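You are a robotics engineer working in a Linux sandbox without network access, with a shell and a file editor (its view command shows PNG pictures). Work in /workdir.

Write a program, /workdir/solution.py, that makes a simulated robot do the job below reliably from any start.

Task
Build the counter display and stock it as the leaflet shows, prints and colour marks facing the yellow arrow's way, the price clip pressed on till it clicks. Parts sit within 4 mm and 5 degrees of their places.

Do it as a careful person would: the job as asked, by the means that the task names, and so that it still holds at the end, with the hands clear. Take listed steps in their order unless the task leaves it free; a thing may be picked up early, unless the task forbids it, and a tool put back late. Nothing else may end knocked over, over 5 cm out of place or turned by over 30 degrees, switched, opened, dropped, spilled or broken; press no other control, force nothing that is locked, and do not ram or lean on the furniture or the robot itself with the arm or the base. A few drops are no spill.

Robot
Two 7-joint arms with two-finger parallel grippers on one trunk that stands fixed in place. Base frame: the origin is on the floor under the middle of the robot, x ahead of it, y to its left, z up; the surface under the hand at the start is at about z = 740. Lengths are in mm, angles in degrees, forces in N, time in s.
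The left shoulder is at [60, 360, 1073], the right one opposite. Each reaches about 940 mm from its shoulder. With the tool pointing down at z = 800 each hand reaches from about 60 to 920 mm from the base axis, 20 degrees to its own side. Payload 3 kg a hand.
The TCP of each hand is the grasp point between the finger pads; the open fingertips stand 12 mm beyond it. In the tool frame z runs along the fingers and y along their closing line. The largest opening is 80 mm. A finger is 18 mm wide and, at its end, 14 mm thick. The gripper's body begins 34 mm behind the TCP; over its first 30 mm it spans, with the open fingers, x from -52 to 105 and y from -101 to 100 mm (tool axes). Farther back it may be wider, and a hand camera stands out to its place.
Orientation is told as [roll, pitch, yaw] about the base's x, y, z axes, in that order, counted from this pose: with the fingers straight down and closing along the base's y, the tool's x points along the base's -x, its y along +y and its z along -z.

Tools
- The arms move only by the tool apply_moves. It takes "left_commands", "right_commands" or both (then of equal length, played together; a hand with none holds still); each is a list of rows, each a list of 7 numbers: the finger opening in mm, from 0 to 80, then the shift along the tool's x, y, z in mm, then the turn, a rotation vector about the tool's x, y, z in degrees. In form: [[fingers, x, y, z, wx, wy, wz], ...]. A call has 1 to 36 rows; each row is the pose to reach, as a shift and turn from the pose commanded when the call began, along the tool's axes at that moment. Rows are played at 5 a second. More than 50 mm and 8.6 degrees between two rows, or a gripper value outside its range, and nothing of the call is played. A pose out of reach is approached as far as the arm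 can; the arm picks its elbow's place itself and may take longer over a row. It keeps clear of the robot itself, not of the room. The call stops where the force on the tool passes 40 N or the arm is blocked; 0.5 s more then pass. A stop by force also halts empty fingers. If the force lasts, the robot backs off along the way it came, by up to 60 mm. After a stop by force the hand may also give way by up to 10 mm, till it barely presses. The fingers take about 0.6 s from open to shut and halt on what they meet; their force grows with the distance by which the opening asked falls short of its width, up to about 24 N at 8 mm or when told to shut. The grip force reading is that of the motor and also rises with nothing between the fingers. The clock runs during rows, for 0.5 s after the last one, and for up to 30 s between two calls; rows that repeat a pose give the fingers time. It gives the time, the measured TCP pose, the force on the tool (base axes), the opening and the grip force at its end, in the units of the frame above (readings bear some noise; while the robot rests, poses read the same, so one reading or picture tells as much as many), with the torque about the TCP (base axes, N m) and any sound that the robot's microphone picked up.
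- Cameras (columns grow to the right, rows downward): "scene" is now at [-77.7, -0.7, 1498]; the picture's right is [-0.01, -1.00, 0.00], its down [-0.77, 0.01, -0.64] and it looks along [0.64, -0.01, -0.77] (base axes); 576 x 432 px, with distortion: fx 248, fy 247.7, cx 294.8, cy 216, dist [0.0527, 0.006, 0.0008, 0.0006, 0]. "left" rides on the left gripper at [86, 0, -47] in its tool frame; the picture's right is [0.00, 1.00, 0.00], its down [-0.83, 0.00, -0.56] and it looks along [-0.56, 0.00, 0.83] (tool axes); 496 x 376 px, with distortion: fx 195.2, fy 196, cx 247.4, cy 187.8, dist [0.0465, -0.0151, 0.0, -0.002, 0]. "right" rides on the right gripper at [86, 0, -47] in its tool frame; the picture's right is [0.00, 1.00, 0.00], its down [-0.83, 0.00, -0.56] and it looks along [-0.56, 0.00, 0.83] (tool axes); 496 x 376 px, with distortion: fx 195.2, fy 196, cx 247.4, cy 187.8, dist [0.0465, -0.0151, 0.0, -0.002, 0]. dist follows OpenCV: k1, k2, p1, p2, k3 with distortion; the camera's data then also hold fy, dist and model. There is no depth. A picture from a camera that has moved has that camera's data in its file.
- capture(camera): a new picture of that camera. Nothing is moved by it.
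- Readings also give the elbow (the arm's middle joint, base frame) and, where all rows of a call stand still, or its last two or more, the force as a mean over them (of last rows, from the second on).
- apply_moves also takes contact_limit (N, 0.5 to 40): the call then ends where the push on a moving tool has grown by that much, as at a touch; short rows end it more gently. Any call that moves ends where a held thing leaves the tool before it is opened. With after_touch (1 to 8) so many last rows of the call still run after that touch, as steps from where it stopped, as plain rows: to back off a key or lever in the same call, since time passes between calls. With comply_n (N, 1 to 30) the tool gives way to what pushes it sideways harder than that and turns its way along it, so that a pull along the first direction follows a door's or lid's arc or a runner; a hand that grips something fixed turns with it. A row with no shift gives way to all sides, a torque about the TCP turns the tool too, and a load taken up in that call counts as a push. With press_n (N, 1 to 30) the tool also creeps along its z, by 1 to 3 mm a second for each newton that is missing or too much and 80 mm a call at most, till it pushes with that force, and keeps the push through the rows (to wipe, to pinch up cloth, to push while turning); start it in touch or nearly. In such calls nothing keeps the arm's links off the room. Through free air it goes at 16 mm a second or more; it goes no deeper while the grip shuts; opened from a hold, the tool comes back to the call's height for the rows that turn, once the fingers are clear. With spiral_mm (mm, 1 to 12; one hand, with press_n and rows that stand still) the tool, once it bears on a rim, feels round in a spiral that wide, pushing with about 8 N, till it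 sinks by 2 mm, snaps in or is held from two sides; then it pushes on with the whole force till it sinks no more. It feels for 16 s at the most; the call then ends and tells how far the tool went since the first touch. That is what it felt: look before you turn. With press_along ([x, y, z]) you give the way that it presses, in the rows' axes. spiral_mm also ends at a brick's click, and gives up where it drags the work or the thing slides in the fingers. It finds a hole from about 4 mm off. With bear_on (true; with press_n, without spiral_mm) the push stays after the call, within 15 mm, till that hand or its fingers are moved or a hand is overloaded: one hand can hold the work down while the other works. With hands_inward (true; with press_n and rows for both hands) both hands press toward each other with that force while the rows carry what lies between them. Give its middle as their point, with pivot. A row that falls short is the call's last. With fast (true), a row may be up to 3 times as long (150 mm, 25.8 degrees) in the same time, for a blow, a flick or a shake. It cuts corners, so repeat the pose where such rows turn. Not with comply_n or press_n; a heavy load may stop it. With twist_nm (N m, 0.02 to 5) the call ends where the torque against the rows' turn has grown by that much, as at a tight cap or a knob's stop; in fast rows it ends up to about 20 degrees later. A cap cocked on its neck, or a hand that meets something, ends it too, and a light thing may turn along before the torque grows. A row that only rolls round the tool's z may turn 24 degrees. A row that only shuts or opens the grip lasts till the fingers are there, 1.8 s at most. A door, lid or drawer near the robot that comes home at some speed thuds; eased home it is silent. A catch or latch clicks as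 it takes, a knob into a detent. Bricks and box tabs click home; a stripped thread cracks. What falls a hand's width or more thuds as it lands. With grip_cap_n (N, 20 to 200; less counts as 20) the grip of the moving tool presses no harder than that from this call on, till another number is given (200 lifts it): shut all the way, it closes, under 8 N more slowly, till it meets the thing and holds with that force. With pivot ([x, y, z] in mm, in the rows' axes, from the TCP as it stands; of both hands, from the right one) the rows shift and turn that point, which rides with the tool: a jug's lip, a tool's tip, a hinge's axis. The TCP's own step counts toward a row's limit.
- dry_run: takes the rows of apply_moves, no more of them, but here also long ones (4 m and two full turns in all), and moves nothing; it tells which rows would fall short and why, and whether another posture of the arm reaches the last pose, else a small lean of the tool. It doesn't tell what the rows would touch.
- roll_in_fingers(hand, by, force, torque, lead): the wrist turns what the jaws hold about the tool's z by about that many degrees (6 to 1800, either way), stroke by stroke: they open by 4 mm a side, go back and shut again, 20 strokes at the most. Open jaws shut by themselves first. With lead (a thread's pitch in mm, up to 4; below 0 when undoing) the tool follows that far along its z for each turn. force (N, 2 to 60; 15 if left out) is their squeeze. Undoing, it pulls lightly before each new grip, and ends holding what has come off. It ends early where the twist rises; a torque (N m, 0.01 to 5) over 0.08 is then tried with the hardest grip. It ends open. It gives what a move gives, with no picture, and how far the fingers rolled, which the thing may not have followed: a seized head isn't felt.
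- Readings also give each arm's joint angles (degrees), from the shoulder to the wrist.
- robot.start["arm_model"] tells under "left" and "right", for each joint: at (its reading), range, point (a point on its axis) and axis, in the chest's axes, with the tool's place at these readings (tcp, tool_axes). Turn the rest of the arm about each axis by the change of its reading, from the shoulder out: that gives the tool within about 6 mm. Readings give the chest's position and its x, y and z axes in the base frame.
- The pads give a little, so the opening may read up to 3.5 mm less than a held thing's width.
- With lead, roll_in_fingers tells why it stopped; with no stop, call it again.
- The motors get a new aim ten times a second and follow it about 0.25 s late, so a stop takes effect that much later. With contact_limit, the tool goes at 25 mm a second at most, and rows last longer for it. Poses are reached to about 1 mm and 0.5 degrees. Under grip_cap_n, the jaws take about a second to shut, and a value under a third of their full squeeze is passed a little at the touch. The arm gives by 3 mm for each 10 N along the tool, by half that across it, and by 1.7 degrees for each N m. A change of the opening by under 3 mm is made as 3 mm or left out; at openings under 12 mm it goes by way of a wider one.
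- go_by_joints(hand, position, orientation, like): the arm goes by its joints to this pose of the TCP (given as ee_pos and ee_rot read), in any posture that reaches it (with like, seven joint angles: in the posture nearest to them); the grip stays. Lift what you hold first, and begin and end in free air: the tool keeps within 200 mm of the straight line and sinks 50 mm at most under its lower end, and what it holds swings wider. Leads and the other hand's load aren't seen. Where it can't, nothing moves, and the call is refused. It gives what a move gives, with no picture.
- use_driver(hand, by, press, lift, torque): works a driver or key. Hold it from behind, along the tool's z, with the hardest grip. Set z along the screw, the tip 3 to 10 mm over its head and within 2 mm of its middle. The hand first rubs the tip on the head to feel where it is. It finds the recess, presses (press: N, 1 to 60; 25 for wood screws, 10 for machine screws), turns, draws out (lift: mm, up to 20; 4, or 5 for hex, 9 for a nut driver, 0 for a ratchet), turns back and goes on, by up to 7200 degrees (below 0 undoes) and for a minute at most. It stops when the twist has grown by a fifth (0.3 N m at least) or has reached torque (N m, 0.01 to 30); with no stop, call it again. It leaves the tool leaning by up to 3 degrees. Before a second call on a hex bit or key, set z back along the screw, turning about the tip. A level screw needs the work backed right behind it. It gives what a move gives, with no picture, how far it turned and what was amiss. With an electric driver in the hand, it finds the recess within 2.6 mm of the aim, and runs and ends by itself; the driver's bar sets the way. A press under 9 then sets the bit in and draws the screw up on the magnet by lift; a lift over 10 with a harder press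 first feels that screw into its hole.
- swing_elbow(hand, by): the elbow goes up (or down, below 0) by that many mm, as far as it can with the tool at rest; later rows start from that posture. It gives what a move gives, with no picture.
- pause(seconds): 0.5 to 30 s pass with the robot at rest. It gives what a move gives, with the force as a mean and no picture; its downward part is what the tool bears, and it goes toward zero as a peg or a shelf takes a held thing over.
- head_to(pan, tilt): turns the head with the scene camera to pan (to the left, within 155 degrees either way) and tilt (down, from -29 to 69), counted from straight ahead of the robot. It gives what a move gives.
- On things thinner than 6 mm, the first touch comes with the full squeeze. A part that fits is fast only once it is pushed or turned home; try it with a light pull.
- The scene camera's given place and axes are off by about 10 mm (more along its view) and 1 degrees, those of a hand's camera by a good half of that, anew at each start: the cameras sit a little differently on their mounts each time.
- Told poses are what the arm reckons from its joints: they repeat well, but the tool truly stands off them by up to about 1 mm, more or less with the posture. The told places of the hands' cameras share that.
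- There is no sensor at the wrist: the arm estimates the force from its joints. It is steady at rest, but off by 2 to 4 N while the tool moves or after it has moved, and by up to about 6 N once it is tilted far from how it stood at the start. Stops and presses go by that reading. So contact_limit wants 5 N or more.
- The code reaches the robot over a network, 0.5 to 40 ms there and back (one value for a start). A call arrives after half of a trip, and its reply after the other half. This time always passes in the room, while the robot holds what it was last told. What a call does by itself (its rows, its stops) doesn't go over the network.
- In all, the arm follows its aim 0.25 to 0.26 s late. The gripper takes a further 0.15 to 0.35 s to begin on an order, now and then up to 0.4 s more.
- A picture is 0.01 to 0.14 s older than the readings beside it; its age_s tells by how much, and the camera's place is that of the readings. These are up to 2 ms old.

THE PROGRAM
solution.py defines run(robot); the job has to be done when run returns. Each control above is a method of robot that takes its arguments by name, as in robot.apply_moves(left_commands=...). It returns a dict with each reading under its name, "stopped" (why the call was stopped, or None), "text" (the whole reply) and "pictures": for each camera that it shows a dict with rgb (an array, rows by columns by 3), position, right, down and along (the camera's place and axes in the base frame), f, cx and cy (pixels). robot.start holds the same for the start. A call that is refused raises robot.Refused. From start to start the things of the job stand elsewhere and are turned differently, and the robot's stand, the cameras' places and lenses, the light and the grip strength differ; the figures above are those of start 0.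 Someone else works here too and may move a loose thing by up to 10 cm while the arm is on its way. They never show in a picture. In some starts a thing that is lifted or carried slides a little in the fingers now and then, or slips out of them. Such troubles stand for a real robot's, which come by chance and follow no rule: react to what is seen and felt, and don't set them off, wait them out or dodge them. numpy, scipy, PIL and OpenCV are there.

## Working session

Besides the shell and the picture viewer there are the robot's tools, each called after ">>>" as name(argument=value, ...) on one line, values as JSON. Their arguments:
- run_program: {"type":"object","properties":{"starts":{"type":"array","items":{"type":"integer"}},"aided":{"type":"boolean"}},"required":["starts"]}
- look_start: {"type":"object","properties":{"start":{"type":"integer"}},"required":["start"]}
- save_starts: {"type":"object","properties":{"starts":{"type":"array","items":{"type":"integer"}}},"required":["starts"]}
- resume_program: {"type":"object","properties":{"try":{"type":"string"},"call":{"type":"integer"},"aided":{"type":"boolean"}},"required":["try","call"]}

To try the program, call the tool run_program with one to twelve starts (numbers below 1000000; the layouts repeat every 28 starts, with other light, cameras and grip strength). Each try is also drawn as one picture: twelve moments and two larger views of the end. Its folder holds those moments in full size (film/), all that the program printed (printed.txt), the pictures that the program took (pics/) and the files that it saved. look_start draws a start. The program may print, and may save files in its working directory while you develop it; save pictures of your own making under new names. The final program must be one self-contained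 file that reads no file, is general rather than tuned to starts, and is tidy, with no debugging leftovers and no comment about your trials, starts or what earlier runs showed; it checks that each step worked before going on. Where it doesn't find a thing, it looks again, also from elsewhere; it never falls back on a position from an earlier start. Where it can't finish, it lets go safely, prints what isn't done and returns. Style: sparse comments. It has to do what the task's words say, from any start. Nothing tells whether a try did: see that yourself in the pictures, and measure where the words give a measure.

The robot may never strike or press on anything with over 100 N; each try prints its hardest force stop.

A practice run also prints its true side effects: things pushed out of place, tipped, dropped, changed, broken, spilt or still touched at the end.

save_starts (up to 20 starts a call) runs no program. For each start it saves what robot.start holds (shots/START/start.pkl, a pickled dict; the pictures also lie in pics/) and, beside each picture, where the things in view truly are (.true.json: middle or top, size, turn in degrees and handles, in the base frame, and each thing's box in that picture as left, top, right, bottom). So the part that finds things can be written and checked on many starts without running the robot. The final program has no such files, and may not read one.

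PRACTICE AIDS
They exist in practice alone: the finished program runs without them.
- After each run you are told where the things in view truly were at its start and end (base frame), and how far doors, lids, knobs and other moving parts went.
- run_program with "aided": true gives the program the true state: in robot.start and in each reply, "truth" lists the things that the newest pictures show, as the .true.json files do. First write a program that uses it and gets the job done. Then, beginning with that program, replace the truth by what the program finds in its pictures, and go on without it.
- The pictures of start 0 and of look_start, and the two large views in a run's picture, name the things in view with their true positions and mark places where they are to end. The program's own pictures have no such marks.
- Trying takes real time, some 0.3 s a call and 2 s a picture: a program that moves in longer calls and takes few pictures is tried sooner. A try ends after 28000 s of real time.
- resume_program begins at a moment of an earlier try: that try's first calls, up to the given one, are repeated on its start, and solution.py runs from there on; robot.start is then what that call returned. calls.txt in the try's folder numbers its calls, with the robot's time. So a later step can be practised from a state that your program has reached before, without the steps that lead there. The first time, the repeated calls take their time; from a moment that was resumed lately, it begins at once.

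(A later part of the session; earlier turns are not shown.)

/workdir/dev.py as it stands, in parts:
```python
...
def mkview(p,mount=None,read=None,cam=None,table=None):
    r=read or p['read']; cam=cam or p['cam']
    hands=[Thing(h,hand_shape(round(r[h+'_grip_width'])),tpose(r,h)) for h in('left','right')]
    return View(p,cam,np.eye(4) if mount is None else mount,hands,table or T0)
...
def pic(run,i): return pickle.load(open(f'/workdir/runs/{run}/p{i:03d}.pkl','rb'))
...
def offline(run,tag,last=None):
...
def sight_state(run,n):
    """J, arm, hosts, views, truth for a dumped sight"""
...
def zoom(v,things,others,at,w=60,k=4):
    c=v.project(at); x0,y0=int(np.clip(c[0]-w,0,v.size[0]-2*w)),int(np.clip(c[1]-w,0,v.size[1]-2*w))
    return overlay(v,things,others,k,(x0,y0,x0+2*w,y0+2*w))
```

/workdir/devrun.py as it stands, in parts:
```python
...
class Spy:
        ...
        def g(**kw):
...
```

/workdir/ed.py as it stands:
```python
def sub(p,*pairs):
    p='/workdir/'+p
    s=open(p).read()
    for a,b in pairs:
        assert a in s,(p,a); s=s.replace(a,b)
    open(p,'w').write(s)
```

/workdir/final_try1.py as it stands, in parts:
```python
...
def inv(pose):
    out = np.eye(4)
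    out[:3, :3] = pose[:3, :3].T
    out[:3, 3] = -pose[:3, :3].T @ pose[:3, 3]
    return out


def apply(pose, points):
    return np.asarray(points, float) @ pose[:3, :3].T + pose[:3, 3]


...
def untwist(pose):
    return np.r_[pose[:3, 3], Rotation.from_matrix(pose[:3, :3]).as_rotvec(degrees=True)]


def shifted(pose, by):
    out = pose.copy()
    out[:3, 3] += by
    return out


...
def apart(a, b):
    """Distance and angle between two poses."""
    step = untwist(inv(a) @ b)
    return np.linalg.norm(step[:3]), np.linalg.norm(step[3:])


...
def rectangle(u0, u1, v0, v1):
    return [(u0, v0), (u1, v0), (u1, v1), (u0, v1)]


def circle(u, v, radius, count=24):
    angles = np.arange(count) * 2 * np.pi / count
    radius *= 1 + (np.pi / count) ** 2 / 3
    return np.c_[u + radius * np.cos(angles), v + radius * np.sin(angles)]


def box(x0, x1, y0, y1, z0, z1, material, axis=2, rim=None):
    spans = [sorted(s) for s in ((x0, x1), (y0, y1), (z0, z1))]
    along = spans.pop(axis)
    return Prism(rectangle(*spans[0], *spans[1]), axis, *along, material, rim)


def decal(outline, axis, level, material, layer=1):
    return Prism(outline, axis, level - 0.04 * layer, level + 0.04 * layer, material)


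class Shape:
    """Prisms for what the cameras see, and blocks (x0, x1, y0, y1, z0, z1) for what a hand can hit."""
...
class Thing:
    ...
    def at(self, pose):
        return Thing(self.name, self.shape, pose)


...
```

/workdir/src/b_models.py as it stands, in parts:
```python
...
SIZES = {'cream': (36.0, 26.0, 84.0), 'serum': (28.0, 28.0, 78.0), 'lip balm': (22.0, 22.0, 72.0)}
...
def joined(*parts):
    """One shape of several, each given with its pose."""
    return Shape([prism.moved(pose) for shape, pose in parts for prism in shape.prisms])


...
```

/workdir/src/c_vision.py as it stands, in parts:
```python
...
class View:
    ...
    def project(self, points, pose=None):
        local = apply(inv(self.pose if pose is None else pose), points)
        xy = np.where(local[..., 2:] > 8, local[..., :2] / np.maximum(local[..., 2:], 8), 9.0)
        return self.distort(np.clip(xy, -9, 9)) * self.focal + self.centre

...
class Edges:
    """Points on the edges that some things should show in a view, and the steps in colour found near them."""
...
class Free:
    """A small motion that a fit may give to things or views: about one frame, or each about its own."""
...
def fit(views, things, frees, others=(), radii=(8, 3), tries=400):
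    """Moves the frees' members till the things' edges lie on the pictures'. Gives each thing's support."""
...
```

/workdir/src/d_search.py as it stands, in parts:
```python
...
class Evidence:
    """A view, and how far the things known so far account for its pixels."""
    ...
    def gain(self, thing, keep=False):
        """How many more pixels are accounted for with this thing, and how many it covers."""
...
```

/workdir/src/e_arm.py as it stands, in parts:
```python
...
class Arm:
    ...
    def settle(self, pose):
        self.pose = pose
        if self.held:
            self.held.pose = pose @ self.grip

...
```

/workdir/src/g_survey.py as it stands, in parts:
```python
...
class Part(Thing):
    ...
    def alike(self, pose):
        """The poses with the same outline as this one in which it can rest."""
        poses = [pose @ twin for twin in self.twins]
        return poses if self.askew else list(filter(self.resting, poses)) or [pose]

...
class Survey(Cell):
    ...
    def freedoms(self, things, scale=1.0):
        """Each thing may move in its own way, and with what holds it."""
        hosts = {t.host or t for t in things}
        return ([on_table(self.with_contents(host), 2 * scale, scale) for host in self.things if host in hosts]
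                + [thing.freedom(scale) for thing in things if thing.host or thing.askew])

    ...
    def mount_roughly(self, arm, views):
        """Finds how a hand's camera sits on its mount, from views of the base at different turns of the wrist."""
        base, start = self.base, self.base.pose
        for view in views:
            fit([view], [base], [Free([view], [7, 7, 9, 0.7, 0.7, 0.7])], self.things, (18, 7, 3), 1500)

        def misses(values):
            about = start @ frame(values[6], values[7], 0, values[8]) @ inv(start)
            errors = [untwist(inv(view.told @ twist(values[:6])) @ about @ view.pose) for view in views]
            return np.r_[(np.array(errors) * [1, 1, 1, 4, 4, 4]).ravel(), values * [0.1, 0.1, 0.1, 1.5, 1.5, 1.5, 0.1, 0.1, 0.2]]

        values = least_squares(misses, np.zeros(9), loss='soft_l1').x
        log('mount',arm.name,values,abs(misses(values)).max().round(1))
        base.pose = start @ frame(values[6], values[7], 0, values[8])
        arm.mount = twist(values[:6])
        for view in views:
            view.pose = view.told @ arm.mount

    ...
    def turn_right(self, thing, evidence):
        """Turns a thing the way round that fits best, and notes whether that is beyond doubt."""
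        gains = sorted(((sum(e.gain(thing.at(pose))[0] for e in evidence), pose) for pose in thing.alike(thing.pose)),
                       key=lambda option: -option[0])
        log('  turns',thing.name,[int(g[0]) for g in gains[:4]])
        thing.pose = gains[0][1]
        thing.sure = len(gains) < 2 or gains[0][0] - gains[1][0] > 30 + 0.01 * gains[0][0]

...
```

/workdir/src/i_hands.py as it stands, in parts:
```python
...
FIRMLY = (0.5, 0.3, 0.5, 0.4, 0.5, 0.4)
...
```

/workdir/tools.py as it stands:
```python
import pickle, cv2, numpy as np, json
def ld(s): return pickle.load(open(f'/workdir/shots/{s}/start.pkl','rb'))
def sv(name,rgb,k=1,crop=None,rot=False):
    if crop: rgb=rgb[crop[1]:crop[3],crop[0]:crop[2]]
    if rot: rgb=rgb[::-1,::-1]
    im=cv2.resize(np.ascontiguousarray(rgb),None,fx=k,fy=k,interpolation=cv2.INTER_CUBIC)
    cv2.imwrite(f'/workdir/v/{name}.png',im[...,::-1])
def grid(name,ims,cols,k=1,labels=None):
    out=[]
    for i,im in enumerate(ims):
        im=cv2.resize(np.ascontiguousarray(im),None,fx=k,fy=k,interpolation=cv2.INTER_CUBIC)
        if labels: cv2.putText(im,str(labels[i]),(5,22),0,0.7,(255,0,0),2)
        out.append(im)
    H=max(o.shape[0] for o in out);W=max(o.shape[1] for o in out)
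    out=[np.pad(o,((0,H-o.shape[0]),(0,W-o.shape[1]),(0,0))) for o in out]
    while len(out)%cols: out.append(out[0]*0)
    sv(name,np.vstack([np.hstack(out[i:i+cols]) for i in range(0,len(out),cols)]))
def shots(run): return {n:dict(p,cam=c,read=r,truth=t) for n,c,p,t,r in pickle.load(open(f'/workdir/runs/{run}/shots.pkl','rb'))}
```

```bash
cd /workdir && cat src/d_search.py; cat dev.py | sed -n 1,66p
```

```text
# ---------------------------------------------------------------- finding things

ON_SIDES = [(0, 90), (0, -90), (90, 0), (-90, 0)]


def lying(shape, *turns):
    """The poses in which a shape lies on a level top, for some (pitch, roll)."""
    poses = [frame(0, 0, 0, 0, pitch, roll) for pitch, roll in turns]
    return [raised(pose, -apply(pose, shape.corners)[:, 2].min()) for pose in poses]


def spread_out(points, count):
    """The numbers of about so many points that stand for all of them."""
    middles = kmeans2(points, min(int(count) + 2, len(points)), minit='++', seed=0)[0]
    return np.linalg.norm(points - middles[:, None], axis=2).argmin(1)


@functools.cache
def surface(shape):
    """Points that stand for a shape's outside: place, normal times area, and material."""
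    body = Thing('', shape, frame(0, 0, 9000))
    random = np.random.default_rng(0)
    out = []
    for axis, sign in itertools.product(range(3), (-1, 1)):
        normal = sign * np.eye(3)[axis]
        aims = random.uniform(shape.low, shape.high, (1500, 3)) + 9000 * UP
        eye = body.middle + 8000 * normal
        rays = (aims - eye) / np.linalg.norm(aims - eye, axis=1)[:, None]
        depth, owner, material, _ = cast(eye, rays, [body])
        area = np.delete(shape.high - shape.low, axis).prod() / len(rays)
        for kind in np.unique(material[owner == 0]):
            hits = np.flatnonzero((owner == 0) & (material == kind))
            some = spread_out(aims[hits] * (1 - abs(normal)), np.sqrt(len(hits) * area) * 14 / min(shape.radius, 130))
            some = hits[some]
            out += [np.r_[eye + depth[i] * rays[i] - 9000 * UP, normal * area * len(hits) / len(some), kind]
                    for i in some]
    out = np.array(out)
    return out[:, :3], out[:, 3:6], out[:, 6].astype(int)


def agreement(seen, expected):
    """As likeness, for logarithms of colours, and less forgiving of what is too bright."""
    ratio = seen - expected
    level = ratio.mean(-1)
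    tint = (ratio * ratio).sum(-1) - 3 * level * level
    return np.exp(-tint / 0.045 - (level / np.where(level > 0, 0.55, 0.8)) ** 2)


def logarithm(colours):
    return np.log(np.maximum(colours, 0) + 15).astype(np.float32)


class Evidence:
    """A view, and how far the things known so far account for its pixels."""

    def __init__(self, view, known, stride=2):
        self.view, self.stride, self.eye = view, stride, view.pose[:3, 3]
        self.pixels = np.mgrid[0:view.size[0]:stride, 0:view.size[1]:stride].reshape(2, -1).T
        self.rows = len(range(0, view.size[1], stride))
        self.rays = view.rays(self.pixels)
        self.logs = logarithm(cv2.GaussianBlur(view.image, (0, 0), 0.7))
        self.seen = self.logs[self.pixels[:, 1], self.pixels[:, 0]]
        self.depth, owner, material, facing = cast(self.eye, self.rays, [*known, *view.hands])
        self.known = agreement(self.seen, logarithm(shade(material, facing)))
        self.known[(owner < 0) & ~within(view.table, self.eye + self.rays * self.depth[:, None])] = 0.6
        hands = (material == MATERIAL['hand']).reshape(-1, self.rows).astype(np.uint8)
        self.depth[cv2.dilate(hands, np.ones((5, 5))).ravel() > 0] = 0

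    def gain(self, thing, keep=False):
        """How many more pixels are accounted for with this thing, and how many it covers."""
        index = np.flatnonzero(passes(self.eye, self.rays, thing.bounds))
        depth, owner, material, facing = cast(self.eye, self.rays[index], [thing])
        front = (owner == 0) & (depth < self.depth[index] + 0.5)
        index = index[front]
        fits = agreement(self.seen[index], logarithm(shade(material[front], facing[front])))
        gained = float((fits - self.known[index]).sum())
        if keep:
            self.depth[index], self.known[index] = depth[front], fits
        return np.array([gained, len(index)]) * self.stride ** 2

    def cells(self, pixels):
        pixels = np.clip(np.rint(pixels), 0, self.view.size - 1).astype(int) // self.stride
        return pixels[..., 0] * self.rows + pixels[..., 1]

    def guess(self, shape, poses):
        """A quick gain for many poses of a shape."""
        points, areas, materials = surface(shape)
        turn = poses[:, :3, :3].transpose(0, 2, 1)
        points, areas = points @ turn + poses[:, None, :3, 3], areas @ turn
        to_eye = self.eye - points
        distance = np.linalg.norm(to_eye, axis=2)
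        size = (areas * to_eye).sum(2) / distance ** 3 * self.view.focal.prod()
        pose, point = np.nonzero(size > 0)
        pixels = np.rint(self.view.project(points[pose, point])).astype(int)
        inside = self.view.inside(pixels, 0)
        pose, point, pixels = pose[inside], point[inside], pixels[inside]
        cell = self.cells(pixels)
        areas = areas[pose, point]
        expected = logarithm(shade(materials[point], areas / np.linalg.norm(areas, axis=1)[:, None]))
        gain = agreement(self.logs[pixels[:, 1], pixels[:, 0]], expected) - self.known[cell] - 0.1
        return np.bincount(pose, gain * size[pose, point] * (distance[pose, point] < self.depth[cell] + 6), len(poses))


def table_outline(views):
    """The outline of the large patches of table top that some views show."""
    points = []
    for view in views:
        logs = logarithm(cv2.GaussianBlur(view.image, (0, 0), 1.5))
        bare = agreement(logs, logarithm(PALETTE[MATERIAL['table']])) > 0.7
        _, patch, stats, _ = cv2.connectedComponentsWithStats(
            cv2.morphologyEx(bare.astype(np.uint8), cv2.MORPH_OPEN, np.ones((5, 5))))
        sizes = stats[1:, cv2.CC_STAT_AREA]
        rays = view.rays(np.argwhere(np.r_[False, sizes > 0.15 * sizes.max(initial=0)][patch])[::7, ::-1])
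        rays = rays[rays[:, 2] < -0.25]
        points.append(view.pose[:2, 3] + rays[:, :2] * (TABLE - view.pose[2, 3]) / rays[:, 2:])
    return ConvexHull(np.vstack(points))


def candidates(evidence, shape, keys, rests, floor, near, reach, tumbled=False):
    """The likeliest poses of a shape within reach of a point, grown from stray pixels of its key materials.

    A state holds x, y, yaw, the number of a rest, and for a tumbled thing also lift, pitch and roll."""
    random = np.random.default_rng(1)
    points, _, materials = surface(shape)
    rests = np.array(lying(shape, (0, 0), (180, 0), *ON_SIDES) if tumbled else rests)
    heights = rests[:, 2] @ np.r_[shape.middle, 1]
    seeds, size = 14000 if tumbled else 1500, min(shape.radius, 90)

    def poses_of(states):
        rest = states[:, 3].astype(int)
        poses = np.tile(np.eye(4), (len(states), 1, 1))
        poses[:, :3, :3] = Rotation.from_euler('ZYX', states[:, [2, 5, 6]], degrees=True).as_matrix() @ rests[rest, :3, :3]
        poses[:, :3, 3] = (np.c_[states[:, :2], floor(states[:, :2]) + heights[rest] + states[:, 4]]
                           - poses[:, :3, :3] @ shape.middle)
        return poses

    def allowed(states):
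        close = (np.hypot(*(states[:, :2] - near[:2]).T) < reach) & (states[:, 4] < 110)
        return close & within(evidence[0].view.table, states)

    def scores(states):
        batches = np.array_split(poses_of(states), 1 + len(states) // 2000)
        gains = np.concatenate([sum(e.guess(shape, poses) for e in evidence) for poses in batches])
        return gains * np.exp(-abs(states[:, 4]) / 70) - 1e6 * ~allowed(states)

    found = [np.zeros((0, 7))]
    for e, key in itertools.product(evidence, keys):
        colour = logarithm(PALETTE[MATERIAL[key]] * 0.75)
        weight = np.maximum(agreement(e.seen, colour) - e.known - 0.15, 0) * (e.depth > 0) * (e.rays[:, 2] < -0.2)
        if not weight.any():
            continue
        rays = e.rays[random.choice(len(weight), 8 * seeds, p=weight / weight.sum(dtype=float))]
        states = np.c_[np.tile(near[:2], (len(rays), 1)), random.uniform(-180, 180, len(rays)),
                       random.integers(len(rests), size=len(rays)), random.exponential(30 * tumbled, len(rays)),
                       random.normal(0, 20 * tumbled, (len(rays), 2))]
        states[::3, 4:] = 0
        poses = poses_of(states)
        spots = random.choice(points[materials == MATERIAL[key]], len(rays))
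        spots = (poses[:, :3, :3] @ spots[..., None])[..., 0] + poses[:, :3, 3]
        states[:, :2] += (e.eye + rays * ((spots[:, 2] - e.eye[2]) / rays[:, 2])[:, None] - spots)[:, :2]
        found.append(states[allowed(states)][:seeds // len(evidence)])
    states = np.vstack(found)
    if not len(states):
        return []
    steps = np.array([size * 0.2, size * 0.2, 16, 0, size * 0.2 * tumbled, 14 * tumbled, 14 * tumbled])
    for keep, spread in ((40, 1.0), (30, 0.7), (20, 0.45), (14, 0.3), (12, 0.2), (10, 0.12)):
        for _ in range(1 + 2 * tumbled):
            states = distinct(states, scores(states), size, keep * (1 + tumbled), 0.15 * tumbled)
            trials = np.repeat(states[:, None], 24, 1)
            trials[:, 4:] += random.normal(size=(len(states), 20, 7)) * spread * steps
            trials[:, 1:4, 2] += [90, 180, 270]
            trials[:, 4:7, 3] = random.integers(len(rests), size=(len(states), 3))
            states = trials.reshape(-1, 7)
    return list(poses_of(distinct(states, scores(states), size, 5 + 3 * tumbled, 0.15 * tumbled)))


def distinct(states, scores, size, count, crowding):
    """The best states that differ from each other; each one taken lowers the scores around it by a share."""
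    out = []
    while len(states) and len(out) < count:
        out.append(states[scores.argmax()])
        step = states - out[-1]
        far = np.hypot(*step[:, :2].T) / size
        keep = (far > 0.3) | (abs(wrap(step[:, 2])) > 25) | (step[:, 3] != 0)
        states, scores = states[keep], (scores - crowding * abs(scores) * (far < 1.2))[keep]
    return np.array(out)
import warnings; warnings.filterwarnings('ignore','Gimbal')
import glob, pickle, time, json
from tools import sv, grid, shots, ld
for f in sorted(glob.glob('/workdir/src/[a-y]_*.py')): exec(compile(open(f).read(),f,'exec'))
np.set_printoptions(precision=2,suppress=True,linewidth=170)
T0=ConvexHull(rectangle(200,1000,-750,750))
def tpose(r,h): return frame(*r[h+'_ee_pos'],*r[h+'_ee_rot'][::-1])@DOWN
def mkview(p,mount=None,read=None,cam=None,table=None):
    r=read or p['read']; cam=cam or p['cam']
    hands=[Thing(h,hand_shape(round(r[h+'_grip_width'])),tpose(r,h)) for h in('left','right')]
    return View(p,cam,np.eye(4) if mount is None else mount,hands,table or T0)
def overlay(v,things,others=(),k=2,crop=None,flip=True):
    e=Edges(v,things,[o for o in others if o not in things],3,2.0)
    im=cv2.resize(np.clip(v.image,0,255).astype('u1'),None,fx=k,fy=k,interpolation=cv2.INTER_CUBIC)
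    m=(e.strength*np.exp(-.5*(e.place/.8)**2)).max(1,initial=0)
    for p,q in zip(e.pixels,m): cv2.circle(im,tuple(int(round(c)) for c in (p+.5)*k-.5),0 if k<3 else 1,(0,255,0) if q>.3 else (255,0,0),-1)
    if crop is not None: im=im[int(crop[1]*k):int(crop[3]*k),int(crop[0]*k):int(crop[2]*k)]
    return im[::-1,::-1] if flip and v.camera!='scene' else im
def render(v,things):
    px=np.mgrid[0:v.size[1],0:v.size[0]].reshape(2,-1).T[:,::-1].astype(float)
    d,o,m,f=cast(v.pose[:3,3],v.rays(px),things+v.hands)
    return shade(m,f).reshape(v.size[1],v.size[0],3).astype('u1'),m.reshape(v.size[::-1]),f[:,2].reshape(v.size[::-1])
def pstr(P):
    r=Rotation.from_matrix(P[:3,:3]).as_euler('xyz',degrees=True)
    return '(%.1f %.1f %.1f | yaw %.2f p %.2f r %.2f)'%(*P[:3,3],r[2],r[1],r[0])
def fitdims(builder,kw,things,views,others,iters=3,prior=1.5):
    """fit builder's keyword dims given poses"""
    kw=dict(kw); names=list(kw)
    for it in range(iters):
        sh=[builder(i,**kw) for i in range(len(things))]
        for t,s in zip(things,sh): t.shape=s
        sets=[Edges(v,things,[o for o in others if o not in things],4,2.5) for v in views]
        J=[]
        alt=[[builder(i,**dict(kw,**{n:kw[n]+ (.002 if abs(kw[n])<1 and kw[n]!=0 else .05)})) for i in range(len(things))] for n in names]
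        for e in sets:
            j=np.zeros((len(e.owner),len(names)))
            for i,t in enumerate(things):
                r=e.owner==i
                for k in range(len(names)):
                    en=alt[k][i].ends[e.edge[r]]; P=en[:,0]+e.share[r,None]*(en[:,1]-en[:,0])
                    j[r,k]=((e.view.project(apply(t.pose,P))-e.pixels[r])*e.normal[r]).sum(1)/.05*prior
            J.append(j)
        st,m,inf=settle(np.vstack(J),np.vstack([e.strength for e in sets]),np.vstack([e.place for e in sets]),np.zeros(len(names)),np.zeros(len(names)),3)
        for n,s in zip(names,st): kw[n]+=s*prior*(.04 if abs(kw[n])<1 and kw[n]!=0 else 1)
    for i,t in enumerate(things): t.shape=builder(i,**kw)
    print(things[0].name,', '.join('%s=%.2f(%.2f)'%(n,kw[n],s) for n,s in zip(names,np.sqrt(np.diag(np.linalg.inv(inf)))*prior)),'match %.2f'%m.mean())
    return kw
def defaults(f):
    import inspect
    return {k:p.default for k,p in inspect.signature(f).parameters.items() if p.default is not inspect._empty}
LOG=[]
def log(*a): LOG.append(' '.join(map(str,a)))
class Fake:
    class Refused(Exception): pass
    def __init__(s,st): s.start=st
    def dry_run(s,**k): return {'text':''}
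def truth(s): return json.load(open(f'/workdir/shots/{s%28}/pics/000_scene.true.json'))['things']
def off(P,mid,T,name):
    c=[t for t in T if t['name']==name]; m=apply(P,mid)
    if not c: return None
    t=min(c,key=lambda t:np.linalg.norm(m-t['centre'])); return np.r_[m-t['centre'],wrap(heading(P[:,0])-t['yaw'])]
def pics(run): return [pickle.load(open(f,'rb')) for f in sorted(glob.glob(f'/workdir/runs/{run}/p[0-9]*.pkl'))]
def pic(run,i): return pickle.load(open(f'/workdir/runs/{run}/p{i:03d}.pkl','rb'))
def show(run,idx,cols=4,k=.7,name='a'): grid(name,[pic(run,i)['rgb'][::-1,::-1] for i in idx],cols,k,labels=list(idx))

def offline(run,tag,last=None):
```

```bash
cd /workdir && cat > t37.py <<'E'
from dev import *
import os
for run in sorted(os.listdir('runs')):
    if run<'033' or not os.path.exists(f'runs/{run}/state_0.pkl'): continue
    try: J=offline(run,0)
    except Exception as e: print(run,e); continue
    out=[]
    for idx in ((3,4,5),(8,9,10)):
        ps=[pic(run,i) for i in idx]
        V=[mkview(p,table=J.table) for p in ps]
        b=J.base; oth=[t for t in J.things if t is not b and (t.host or t in (J.rack,J.tray))]
        E=[Evidence(v,oth) for v in V]
        P=shifted(b.pose,[4,-3,0])
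        out.append([int(sum(e.gain(b.at(p))[0] for e in E)) for p in b.alike(P)])
    print(run,[[g[0]-x for x in g[1:]] for g in out])
E
python t37.py
```

```text
033_start18 [[20224, 3193, 19859], [9619, 3093, 9404]]
033_start19 [[18849, 3364, 18947], [12421, 2595, 11736]]
033_start20 [[17726, 3052, 17290], [24483, 3260, 23912]]
033_start21 [[16738, 3739, 16233], [19982, 3167, 19520]]
033_start22 [[18031, 3700, 17721], [15019, 3284, 14500]]
033_start24 [[22267, 3100, 22063], [16829, 2976, 16853]]
033_start25 [[12483, 3123, 12374], [19099, 3322, 18649]]
034_start10 [[20284, 3637, 20280], [24511, 3207, 24263]]
034_start26 [[16405, 3789, 16150], [17682, 3702, 16985]]
034_start27 [[11694, 2416, 11557], [10397, 2009, 10266]]
034_start5 [[16168, 3138, 15882], [25584, 3582, 25280]]
035_start1 [[1420, -965, -903], [3127, -653, 1192]]
035_start11 [[19282, 3081, 19367], [6246, 2871, 5942]]
035_start26 [[16376, 3808, 16131], [17849, 3733, 17139]]
035_start5 [[16276, 3138, 16049], [25536, 3569, 25237]]
035_start6 [[6811, 1595, 6283], [12075, 3967, 10629]]
035_start9 [[11400, 2947, 10974], [12689, 2831, 12337]]
036_start26 [[16461, 3763, 16184], [17824, 3726, 17150]]
036_start5 [[16493, 3147, 16231], [25475, 3559, 25141]]
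036_start6 [[14546, 3209, 14042], [10837, 2458, 10110]]
036_start9 [[11046, 2934, 10676], [13539, 2862, 13155]]
037_start57 [[12810, 2796, 12503], [12190, 3045, 11820]]
037_start61 [[8483, 2937, 8363], [21282, 3785, 20841]]
037_start66 [[20135, 3428, 19847], [21176, 3397, 20806]]
037_start67 [[17222, 3199, 17137], [15590, 3359, 15348]]
037_start74 [[16833, -2859, 16844], [14297, -2381, 14714]]
037_start76 [[9090, 2887, 8735], [16202, 2756, 16156]]
037_start82 [[22914, 3840, 22812], [15122, 2963, 14338]]
037_start83 [[14247, 3334, 13598], [11428, 2920, 10913]]
```

```bash
cd /workdir && awk '/== step 13/,/== step 14/' runs/037_start61/log.txt | grep -v "dry\|capture\|held still" | cut -c1-200 | sed 's/  */ /g' | head -48
```

```text
== step 13 pink lip balm call 449
#451 apply l t707 n14 [430.1, 571.0, 1140.3] [-0.2, 0.0, -0.1] w 79.6 F [0.0, 1.2, -1.1] 
 plan pink lip balm right 1.7 (0.0 0.0 61.0 | 90.0 -18.0 0.0) of 16
#453 apply r t709 n2 [650.1, -75.9, 943.1] [173.7, 0.1, -0.5] w 35.9 F [0.3, -1.0, -1.8] 
#455 apply r t714 n23 [540.3, -270.9, 948.0] [29.6, -15.2, -0.2] w 35.9 F [1.6, 0.2, 0.6] 
#456 apply r t716 n10 [517.7, -309.5, 860.0] [1.1, -18.0, 0.0] w 35.9 F [-0.3, -0.4, 1.5] 
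 recheck pink lip balm 0.84 [-0.8 1.1 0. 0. 0. -0.3]
 search pink lip balm [(2329, 0.84), (1532, 0.63), (618, 0.53), (509, 0.52)]
#458 apply r t718 n1 [519.7, -309.5, 838.0] [0.5, -18.0, 0.0] w 35.9 F [0.0, -0.1, 1.2] 
#459 apply r t721 n15 [519.2, -308.7, 810.1] [0.6, -18.0, 0.0] w 35.9 F [0.3, 0.1, 1.6] {'contact_limit': 8} 
#460 apply r t722 n2 [519.3, -308.8, 810.1] [0.6, -18.0, 0.0] w 21.2 F [0.3, 0.1, 1.6] 
#461 apply r t724 n4 [518.9, -308.8, 823.5] [0.5, -17.9, 0.0] w 21.2 F [0.7, 0.5, -0.2] {'contact_limit': 20} 
#463 apply r t728 n18 [627.6, 62.3, 886.5] [-11.6, -17.7, 0.0] w 21.2 F [-0.3, -1.1, 0.7] 
#465 apply l t733 n20 [669.4, 218.2, 934.1] [-105.2, -35.9, 0.1] w 79.6 F [-1.9, 1.2, -0.8] 
 sight pink lip balm [-0.4 0.9 0.3 0.6 -0.1 0.2] pink li 0.59/247 base 0.37/446 cream t 0.57/272 lip bal 0.77/746 serum t 0.65/517
#468 apply r t735 n1 [629.5, 63.5, 876.6] [-11.3, -17.7, 0.6] w 21.2 F [-0.5, -1.6, 0.1] 
#469 apply r t738 n13 [629.4, 63.7, 846.8] [-10.8, -17.7, 0.6] w 21.2 F [-0.9, -1.2, 3.1] {'contact_limit': 8} 
 lowered pink lip balm left -0.4
#470 apply r t739 n2 [629.4, 63.7, 846.9] [-10.8, -17.7, 0.6] w 21.2 F [-0.3, -0.7, 0.3] 
 sight pink lip balm [-3. 0. 2.5 -0.2 7.2 0. ] pink li 0.70/167 base 0.42/446 cream t 0.65/192 lip bal 0.71/698 serum t 0.55/432
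 sits pink lip balm [0.4 3.4 1.1 7.2 0.1 0.3]
#473 apply r t742 n2 [629.7, 63.6, 851.5] [-10.8, -17.7, 0.6] w 21.2 F [-0.9, -1.1, -0.2] 
#474 apply r t743 n6 [630.0, 64.0, 888.0] [-10.8, -17.7, 0.6] w 21.2 F [0.1, -1.8, -0.1] 
 sight pink lip balm [-0.2 0. 0.1 0.1 -0. -0. ] pink li 0.63/215 base 0.35/445 cream t 0.57/265 lip bal 0.78/728 serum t 0.67/475
#477 apply r t745 n1 [625.7, 64.4, 877.5] [-11.2, -25.2, 0.5] w 21.2 F [2.4, -1.8, -0.2] 
#478 apply r t748 n13 [625.5, 64.7, 865.6] [-11.2, -25.1, 0.5] w 21.2 F [0.6, -2.8, 1.6] {'contact_limit': 8} stopped in row 9 (right hand): the force on the tool changed by as much as was asked; the 
#479 pause r t749 n0 [625.5, 64.7, 865.6] [-11.2, -25.1, 0.5] w 21.2 F [0.8, -2.7, 1.5] {'seconds': 0.5} 
 lowered pink lip balm left 17.4
#480 apply r t750 n2 [625.6, 64.7, 868.7] [-11.2, -25.1, 0.5] w 21.2 F [1.4, -2.6, 0.4] 
#481 apply r t751 n4 [625.1, 64.3, 887.5] [-11.2, -25.1, 0.5] w 21.2 F [0.9, -2.7, -1.1] 
 sight pink lip balm [ 0.1 0. -0.1 -0. -0.2 0. ] pink li 0.52/197 base 0.34/419 cream t 0.51/257 lip bal 0.69/621 serum t 0.61/530
#484 apply r t753 n1 [625.6, 65.1, 877.6] [-11.2, -24.6, 0.5] w 21.2 F [0.2, -2.1, 0.9] 
#485 apply r t755 n13 [626.5, 65.8, 865.6] [-11.2, -24.6, 0.4] w 21.2 F [-0.7, -0.7, 2.1] {'contact_limit': 8} stopped in row 9 (right hand): the force on the tool changed by as much as was asked; the
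#486 pause r t756 n0 [626.5, 65.9, 865.6] [-11.2, -24.6, 0.4] w 21.2 F [-0.7, -0.6, 2.2] {'seconds': 0.5} 
 lowered pink lip balm left 17.2
#487 apply r t757 n2 [626.3, 65.6, 868.7] [-11.2, -24.6, 0.5] w 21.2 F [0.3, 0.0, -0.1] 
#488 apply r t759 n4 [626.3, 64.9, 888.2] [-11.2, -24.6, 0.4] w 21.2 F [-0.8, 0.1, -0.3] 
 sight pink lip balm [ 0.1 0. -0. -0. 0. 0. ] pink li 0.52/193 base 0.35/417 cream t 0.51/255 lip bal 0.71/658 serum t 0.60/530
#491 apply r t760 n1 [625.7, 64.5, 876.5] [-11.2, -25.1, 0.5] w 21.2 F [-0.6, 0.0, 0.0] 
#492 apply r t762 n12 [625.7, 64.3, 865.4] [-11.2, -25.1, 0.5] w 21.2 F [-0.6, -1.4, 1.7] {'contact_limit': 8} stopped in row 8 (right hand): the force on the tool changed by as much as was asked; the
#493 pause r t764 n0 [625.7, 64.3, 865.4] [-11.2, -25.1, 0.5] w 21.2 F [-0.5, -1.4, 1.9] {'seconds': 0.5} 
 lowered pink lip balm left 17.1
#494 apply r t764 n2 [625.7, 63.4, 869.1] [-11.3, -25.1, 0.5] w 21.2 F [-0.1, -1.6, 0.1] 
#495 apply r t766 n4 [625.2, 63.7, 887.7] [-11.2, -25.1, 0.5] w 21.2 F [-0.9, -1.9, 0.0] 
 sight pink lip balm [ 0. 0. 0. -0. -0.1 0. ] pink li 0.52/198 base 0.33/417 cream t 0.53/248 lip bal 0.70/657 serum t 0.58/522
#498 apply r t768 n1 [626.9, 64.2, 877.9] [-11.2, -25.1, 0.6] w 21.2 F [-1.0, -1.3, 0.3] 
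#499 apply r t770 n13 [626.6, 64.3, 865.5] [-11.2, -25.1, 0.5] w 21.2 F [-2.1, -2.2, 1.0] {'contact_limit': 8} stopped in row 9 (right hand): the force on the tool changed by as much as was asked; the
#500 pause r t771 n0 [626.6, 64.3, 865.5] [-11.2, -25.1, 0.5] w 21.2 F [-1.9, -2.0, 0.8] {'seconds': 0.5} 
```

```bash
cd /workdir && sed -i 's/^/ /;s/^ //' /dev/null; python - <<'E'
from ed import sub
sub('src/g_survey.py',
('''        base, start = self.base, self.base.pose
        for view in views:
''','''        base = self.base
        self.turn_right(base, [Evidence(view, [t for t in self.things if t is not base]) for view in views])
        start = base.pose
        for view in views:
'''))
E
awk '/== step 13/,/== step 14/' runs/037_start61/log.txt | grep "capture\|held still" | head -9 | cut -c1-140; sed -n 93,110p dev.py; cat devstate.py | head -60
```

```text
#457 capture right -> p096
#466 capture left -> p097
#467 capture right -> p098
  held still 0.86 0.25 0.63 slid 0.81 0.25 0.64 [-0.5  0.9  0.4  0.5 -0.   0.1]
#471 capture left -> p099
#472 capture right -> p100
  held still 0.92 0.36 0.57 slid 0.93 0.44 0.70 [-2.9  0.   2.5 -0.1  7.1  0. ]
#475 capture left -> p101
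#476 capture right -> p102
def zoom(v,things,others,at,w=60,k=4):
    c=v.project(at); x0,y0=int(np.clip(c[0]-w,0,v.size[0]-2*w)),int(np.clip(c[1]-w,0,v.size[1]-2*w))
    return overlay(v,things,others,k,(x0,y0,x0+2*w,y0+2*w))
import os,traceback
def save_state(J,tag):
    st=dict(bench=J.bench.pose,table=J.table,n=J.robot.n,np=J.robot.np,things=[(t.name,t.pose,t.host and t.host.name,t.play,t.sure,t.askew) for t in J.things],arms=[(a.mount,a.camera,a.asked,a.aim,a.moves) for a in J.arms],
            last={k:v for k,v in J.robot.last.items() if k not in('pictures','truth')},model=J.robot.start['arm_model'],held=[(a.held and a.held.name,a.grip,getattr(a,'width',0)) for a in J.arms],
            over=[(v.image,v.pose) for v in getattr(J,'overviews',[])])
    _pk.dump(st,open('state_%s.pkl'%tag,'wb'))
def load_state(J,path):
    st=_pk.load(open(path,'rb'))
    for n,p,h,pl,*su in st['things']: J.put(J.part[n],p,h and J.part[h],pl); J.part[n].sure,J.part[n].askew=(su+[False,False])[:2]
    L=J.part['leaflet']
    if L.pose[2,2]>.99: L.pose=L.pose@frame(0,0,5,roll=-30.7)
    for a,s in zip(J.arms,st['arms']): a.mount,a.camera,a.asked,a.aim,a.moves=s
    J.robot.n=st['n']; J.overviews=[]; J.bench.pose=frame(*J.tray.pose[:2,3]-[228,0],TABLE); J.table=ConvexHull(np.maximum(st["table"].points,[J.tray.pose[0,3]-208,-np.inf]))
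    for a,(im,p) in zip(J.arms,st['over']):
        v=View(J.robot.start['pictures'][a.name],a.name,np.eye(4),[],J.table); v.image,v.pose=im,p; J.overviews.append(v)

_sight=Job.sight
def _sight2(J,arm,hosts,views):
    d=dict(np=J.robot.np,nv=len(views),cams=[v.camera for v in views],arm=arm.name,held=arm.held.name,hosts=[h.name for h in hosts],grip=arm.grip,poses=[a.pose for a in J.arms],joints=[a.joints for a in J.arms],
        things=[(t.name,t.pose,t.host and t.host.name,t.play) for t in J.things],shape=(arm.held.shape.high-arm.held.shape.low)/(arm.held.usual.high-arm.held.usual.low))
    r=_sight(J,arm,hosts,views); d['after']={t.name:t.pose for t in J.things}
    _pk.dump(d,open('sight_%03d.pkl'%d['np'],'wb')); return r
Job.sight=_sight2sed: couldn't edit /dev/null: not a regular file
```

```bash
cd /workdir && cat > t38.py <<'E'
from dev import *
import sys
run,n=sys.argv[1],int(sys.argv[2])
J,arm,hosts,views,T,d=sight_state(run,n)
t=arm.held; ims=[]
print([ (x['name'],np.round(x['centre'],1)) for x in T if np.linalg.norm(np.array(x['centre'])-t.middle)<15], t.middle, t.at(d['after'][t.name]).middle)
for P in (t.pose,d['after'][t.name]):
    for v in views: ims.append(zoom(v,[t.at(P)],[o for o in J.things if o is not t],t.middle,55,4))
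grid('a',ims,4,.9)
E
python t38.py 037_start61 101
```

```text
Traceback (most recent call last):
  File "/workdir/t38.py", line 6, in <module>
    print([ (x['name'],np.round(x['centre'],1)) for x in T if np.linalg.norm(np.array(x['centre'])-t.middle)<15], t.middle, t.at(d['after'][t.name]).middle)
                                                         ^
TypeError: 'NoneType' object is not iterable
```

View /workdir/v/a.png

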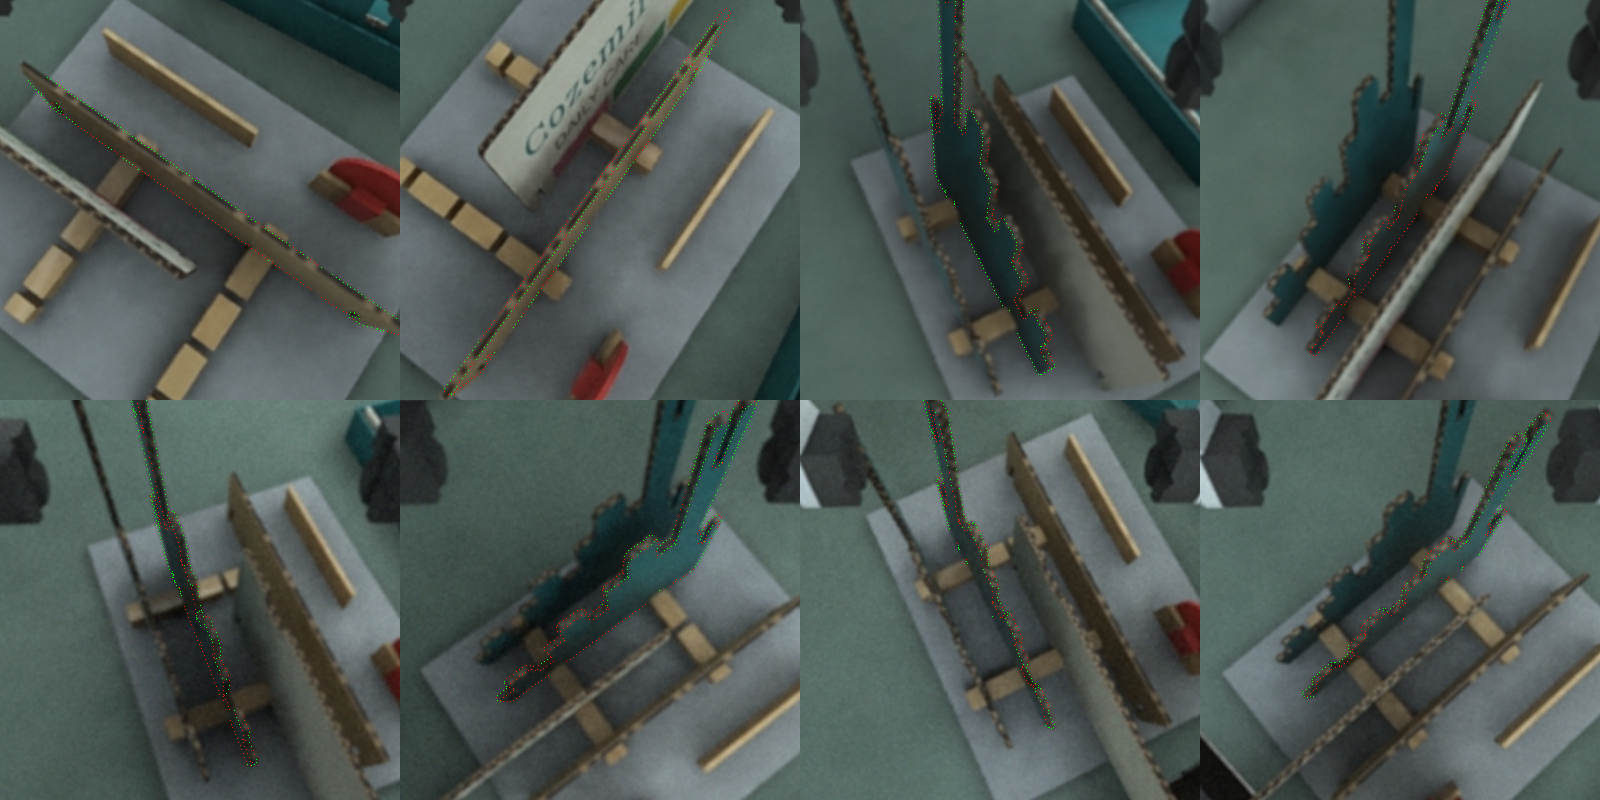

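```bash
cd /workdir && sed -i '/^print/d' t38.py && python t38.py 037_start61 101
```

```text
(no output)
```

View /workdir/v/a.png

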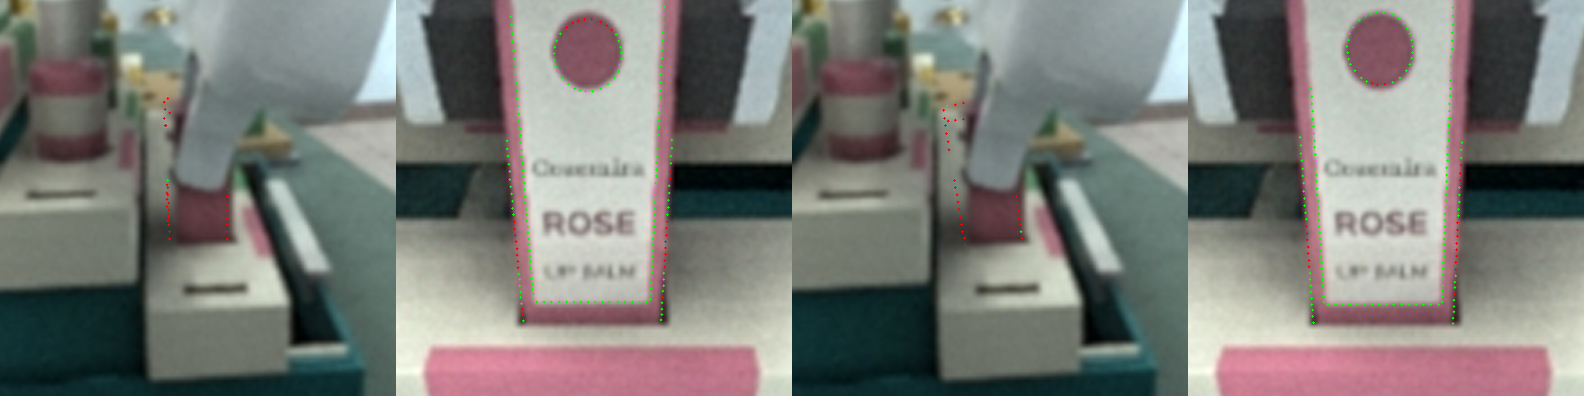

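```bash
cd /workdir && cat > t39.py <<'E'
from dev import *
import sys,os
kind=sys.argv[1]
def shape(colour,kw,sq):
    width,depth,height=np.add(SIZES[kind],[kw['dw'],kw['dd'],kw['dh']]); u,v=kw['u'],depth/2
    s=Shape([box(-width/2,width/2,-v,v,0,height,colour),decal(rectangle(-u,u,kw['foot'],height),1,-v,'label'),
             decal(circle(0,kw['disc'],kw['r'],12),1,-v,colour,2),decal(rectangle(-u,u,-v,kw['strip']-v),2,height,'label')])
    return joined((s,np.diag([*sq,1])))
w,d_,h=SIZES[kind]; kw=dict(dw=0.,dd=0.,dh=0.,u=w*.415,foot=h*.325,disc=h*.825,r=w*.19,strip=4.5); names=list(kw)
S=[]
for f in sorted(glob.glob('runs/03[3-7]*/sight_*.pkl')):
    d=pickle.load(open(f,'rb'))
    if not d['held'].endswith(kind) or not d['hosts']: continue
    key=(f.split('/')[1],d['held'])
    if any(s[0]==key for s in S): continue
    J,arm,hosts,views,T,d=sight_state(key[0],d['np']); t=arm.held
    wob=[Free([v],[1,1,1,.15,.15,.15]) for v in views if v.camera!=arm.name]
    fit(views,hosts,[*J.freedoms(hosts),*wob],J.things,(9,4))
    if max(apart(t.pose,d['after'][t.name]))>2.5: continue
    S.append((key,t,[o for o in J.things if o is not t],views,arm.pose,d['shape'],t.pose))
print(len(S))
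for it in range(5):
    Js,St,Pl,sup,offs=[],[],[],[],[]
    for key,t,oth,views,P,sq,p0 in S:
        c=t.name.split()[0]; t.shape=shape(c,kw,sq); t.pose=p0
        sup.append(fit(views,[t],[Free([t],FIRMLY,P)],oth,(3,2.5),0)[t][0]); offs.append(untwist(inv(p0)@t.pose))
        alt=[shape(c,dict(kw,**{n:kw[n]+.05}),sq) for n in names]
        for v in views:
            e=Edges(v,[t],oth,3,2.5); j=np.zeros((len(e.owner),len(names)))
            for k in range(len(names)):
                en=alt[k].ends[e.edge]; Q=en[:,0]+e.share[:,None]*(en[:,1]-en[:,0])
                j[:,k]=((v.project(apply(t.pose,Q))-e.pixels)*e.normal).sum(1)/.05
            Js.append(j); St.append(e.strength); Pl.append(e.place)
    st,m,inf=settle(np.vstack(Js),np.vstack(St),np.vstack(Pl),np.zeros(len(names)),np.zeros(len(names)),3)
    print('%.3f'%np.mean(sup),np.mean(offs,0),{n:round(float(kw[n]),2) for n in names})
    for n,s in zip(names,st): kw[n]+=s
E
(python t39.py "lip balm" > o1.txt 2>&1 &) ; python t39.py cream; sleep 15; cat o1.txt
```

```text
47
0.659 [ 0.22  0.04  0.    0.17 -0.08 -0.05] {'dw': 0.0, 'dd': 0.0, 'dh': 0.0, 'u': 14.94, 'foot': 27.3, 'disc': 69.3, 'r': 6.84, 'strip': 4.5}
0.701 [ 0.15  0.02  0.05  0.13 -0.01 -0.06] {'dw': -0.2, 'dd': -0.17, 'dh': 0.01, 'u': 14.69, 'foot': 26.34, 'disc': 67.55, 'r': 7.07, 'strip': 4.12}
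0.709 [ 0.15  0.01  0.05  0.11 -0.01 -0.06] {'dw': -0.31, 'dd': -0.21, 'dh': 0.01, 'u': 14.55, 'foot': 26.43, 'disc': 67.31, 'r': 7.29, 'strip': 4.03}
0.710 [ 0.14 -0.01  0.06  0.1  -0.01 -0.06] {'dw': -0.37, 'dd': -0.23, 'dh': 0.0, 'u': 14.52, 'foot': 26.5, 'disc': 67.31, 'r': 7.27, 'strip': 3.99}
0.710 [ 0.14 -0.01  0.07  0.1  -0.01 -0.07] {'dw': -0.41, 'dd': -0.23, 'dh': -0.0, 'u': 14.5, 'foot': 26.57, 'disc': 67.32, 'r': 7.26, 'strip': 3.98}
42
0.591 [-0.1   0.28  0.01 -0.16 -0.15 -0.08] {'dw': 0.0, 'dd': 0.0, 'dh': 0.0, 'u': 9.13, 'foot': 23.4, 'disc': 59.4, 'r': 4.18, 'strip': 4.5}
0.663 [-0.09  0.23  0.11 -0.05 -0.17 -0.09] {'dw': -0.19, 'dd': -0.16, 'dh': 0.01, 'u': 8.93, 'foot': 22.55, 'disc': 59.55, 'r': 4.38, 'strip': 4.29}
0.665 [-0.09  0.17  0.13 -0.05 -0.17 -0.09] {'dw': -0.26, 'dd': -0.22, 'dh': 0.0, 'u': 8.9, 'foot': 22.59, 'disc': 59.56, 'r': 4.38, 'strip': 4.22}
0.665 [-0.09  0.15  0.14 -0.04 -0.16 -0.09] {'dw': -0.28, 'dd': -0.24, 'dh': -0.0, 'u': 8.89, 'foot': 22.63, 'disc': 59.57, 'r': 4.37, 'strip': 4.21}
0.665 [-0.09  0.14  0.14 -0.03 -0.16 -0.09] {'dw': -0.28, 'dd': -0.26, 'dh': -0.01, 'u': 8.89, 'foot': 22.65, 'disc': 59.58, 'r': 4.37, 'strip': 4.2}
```

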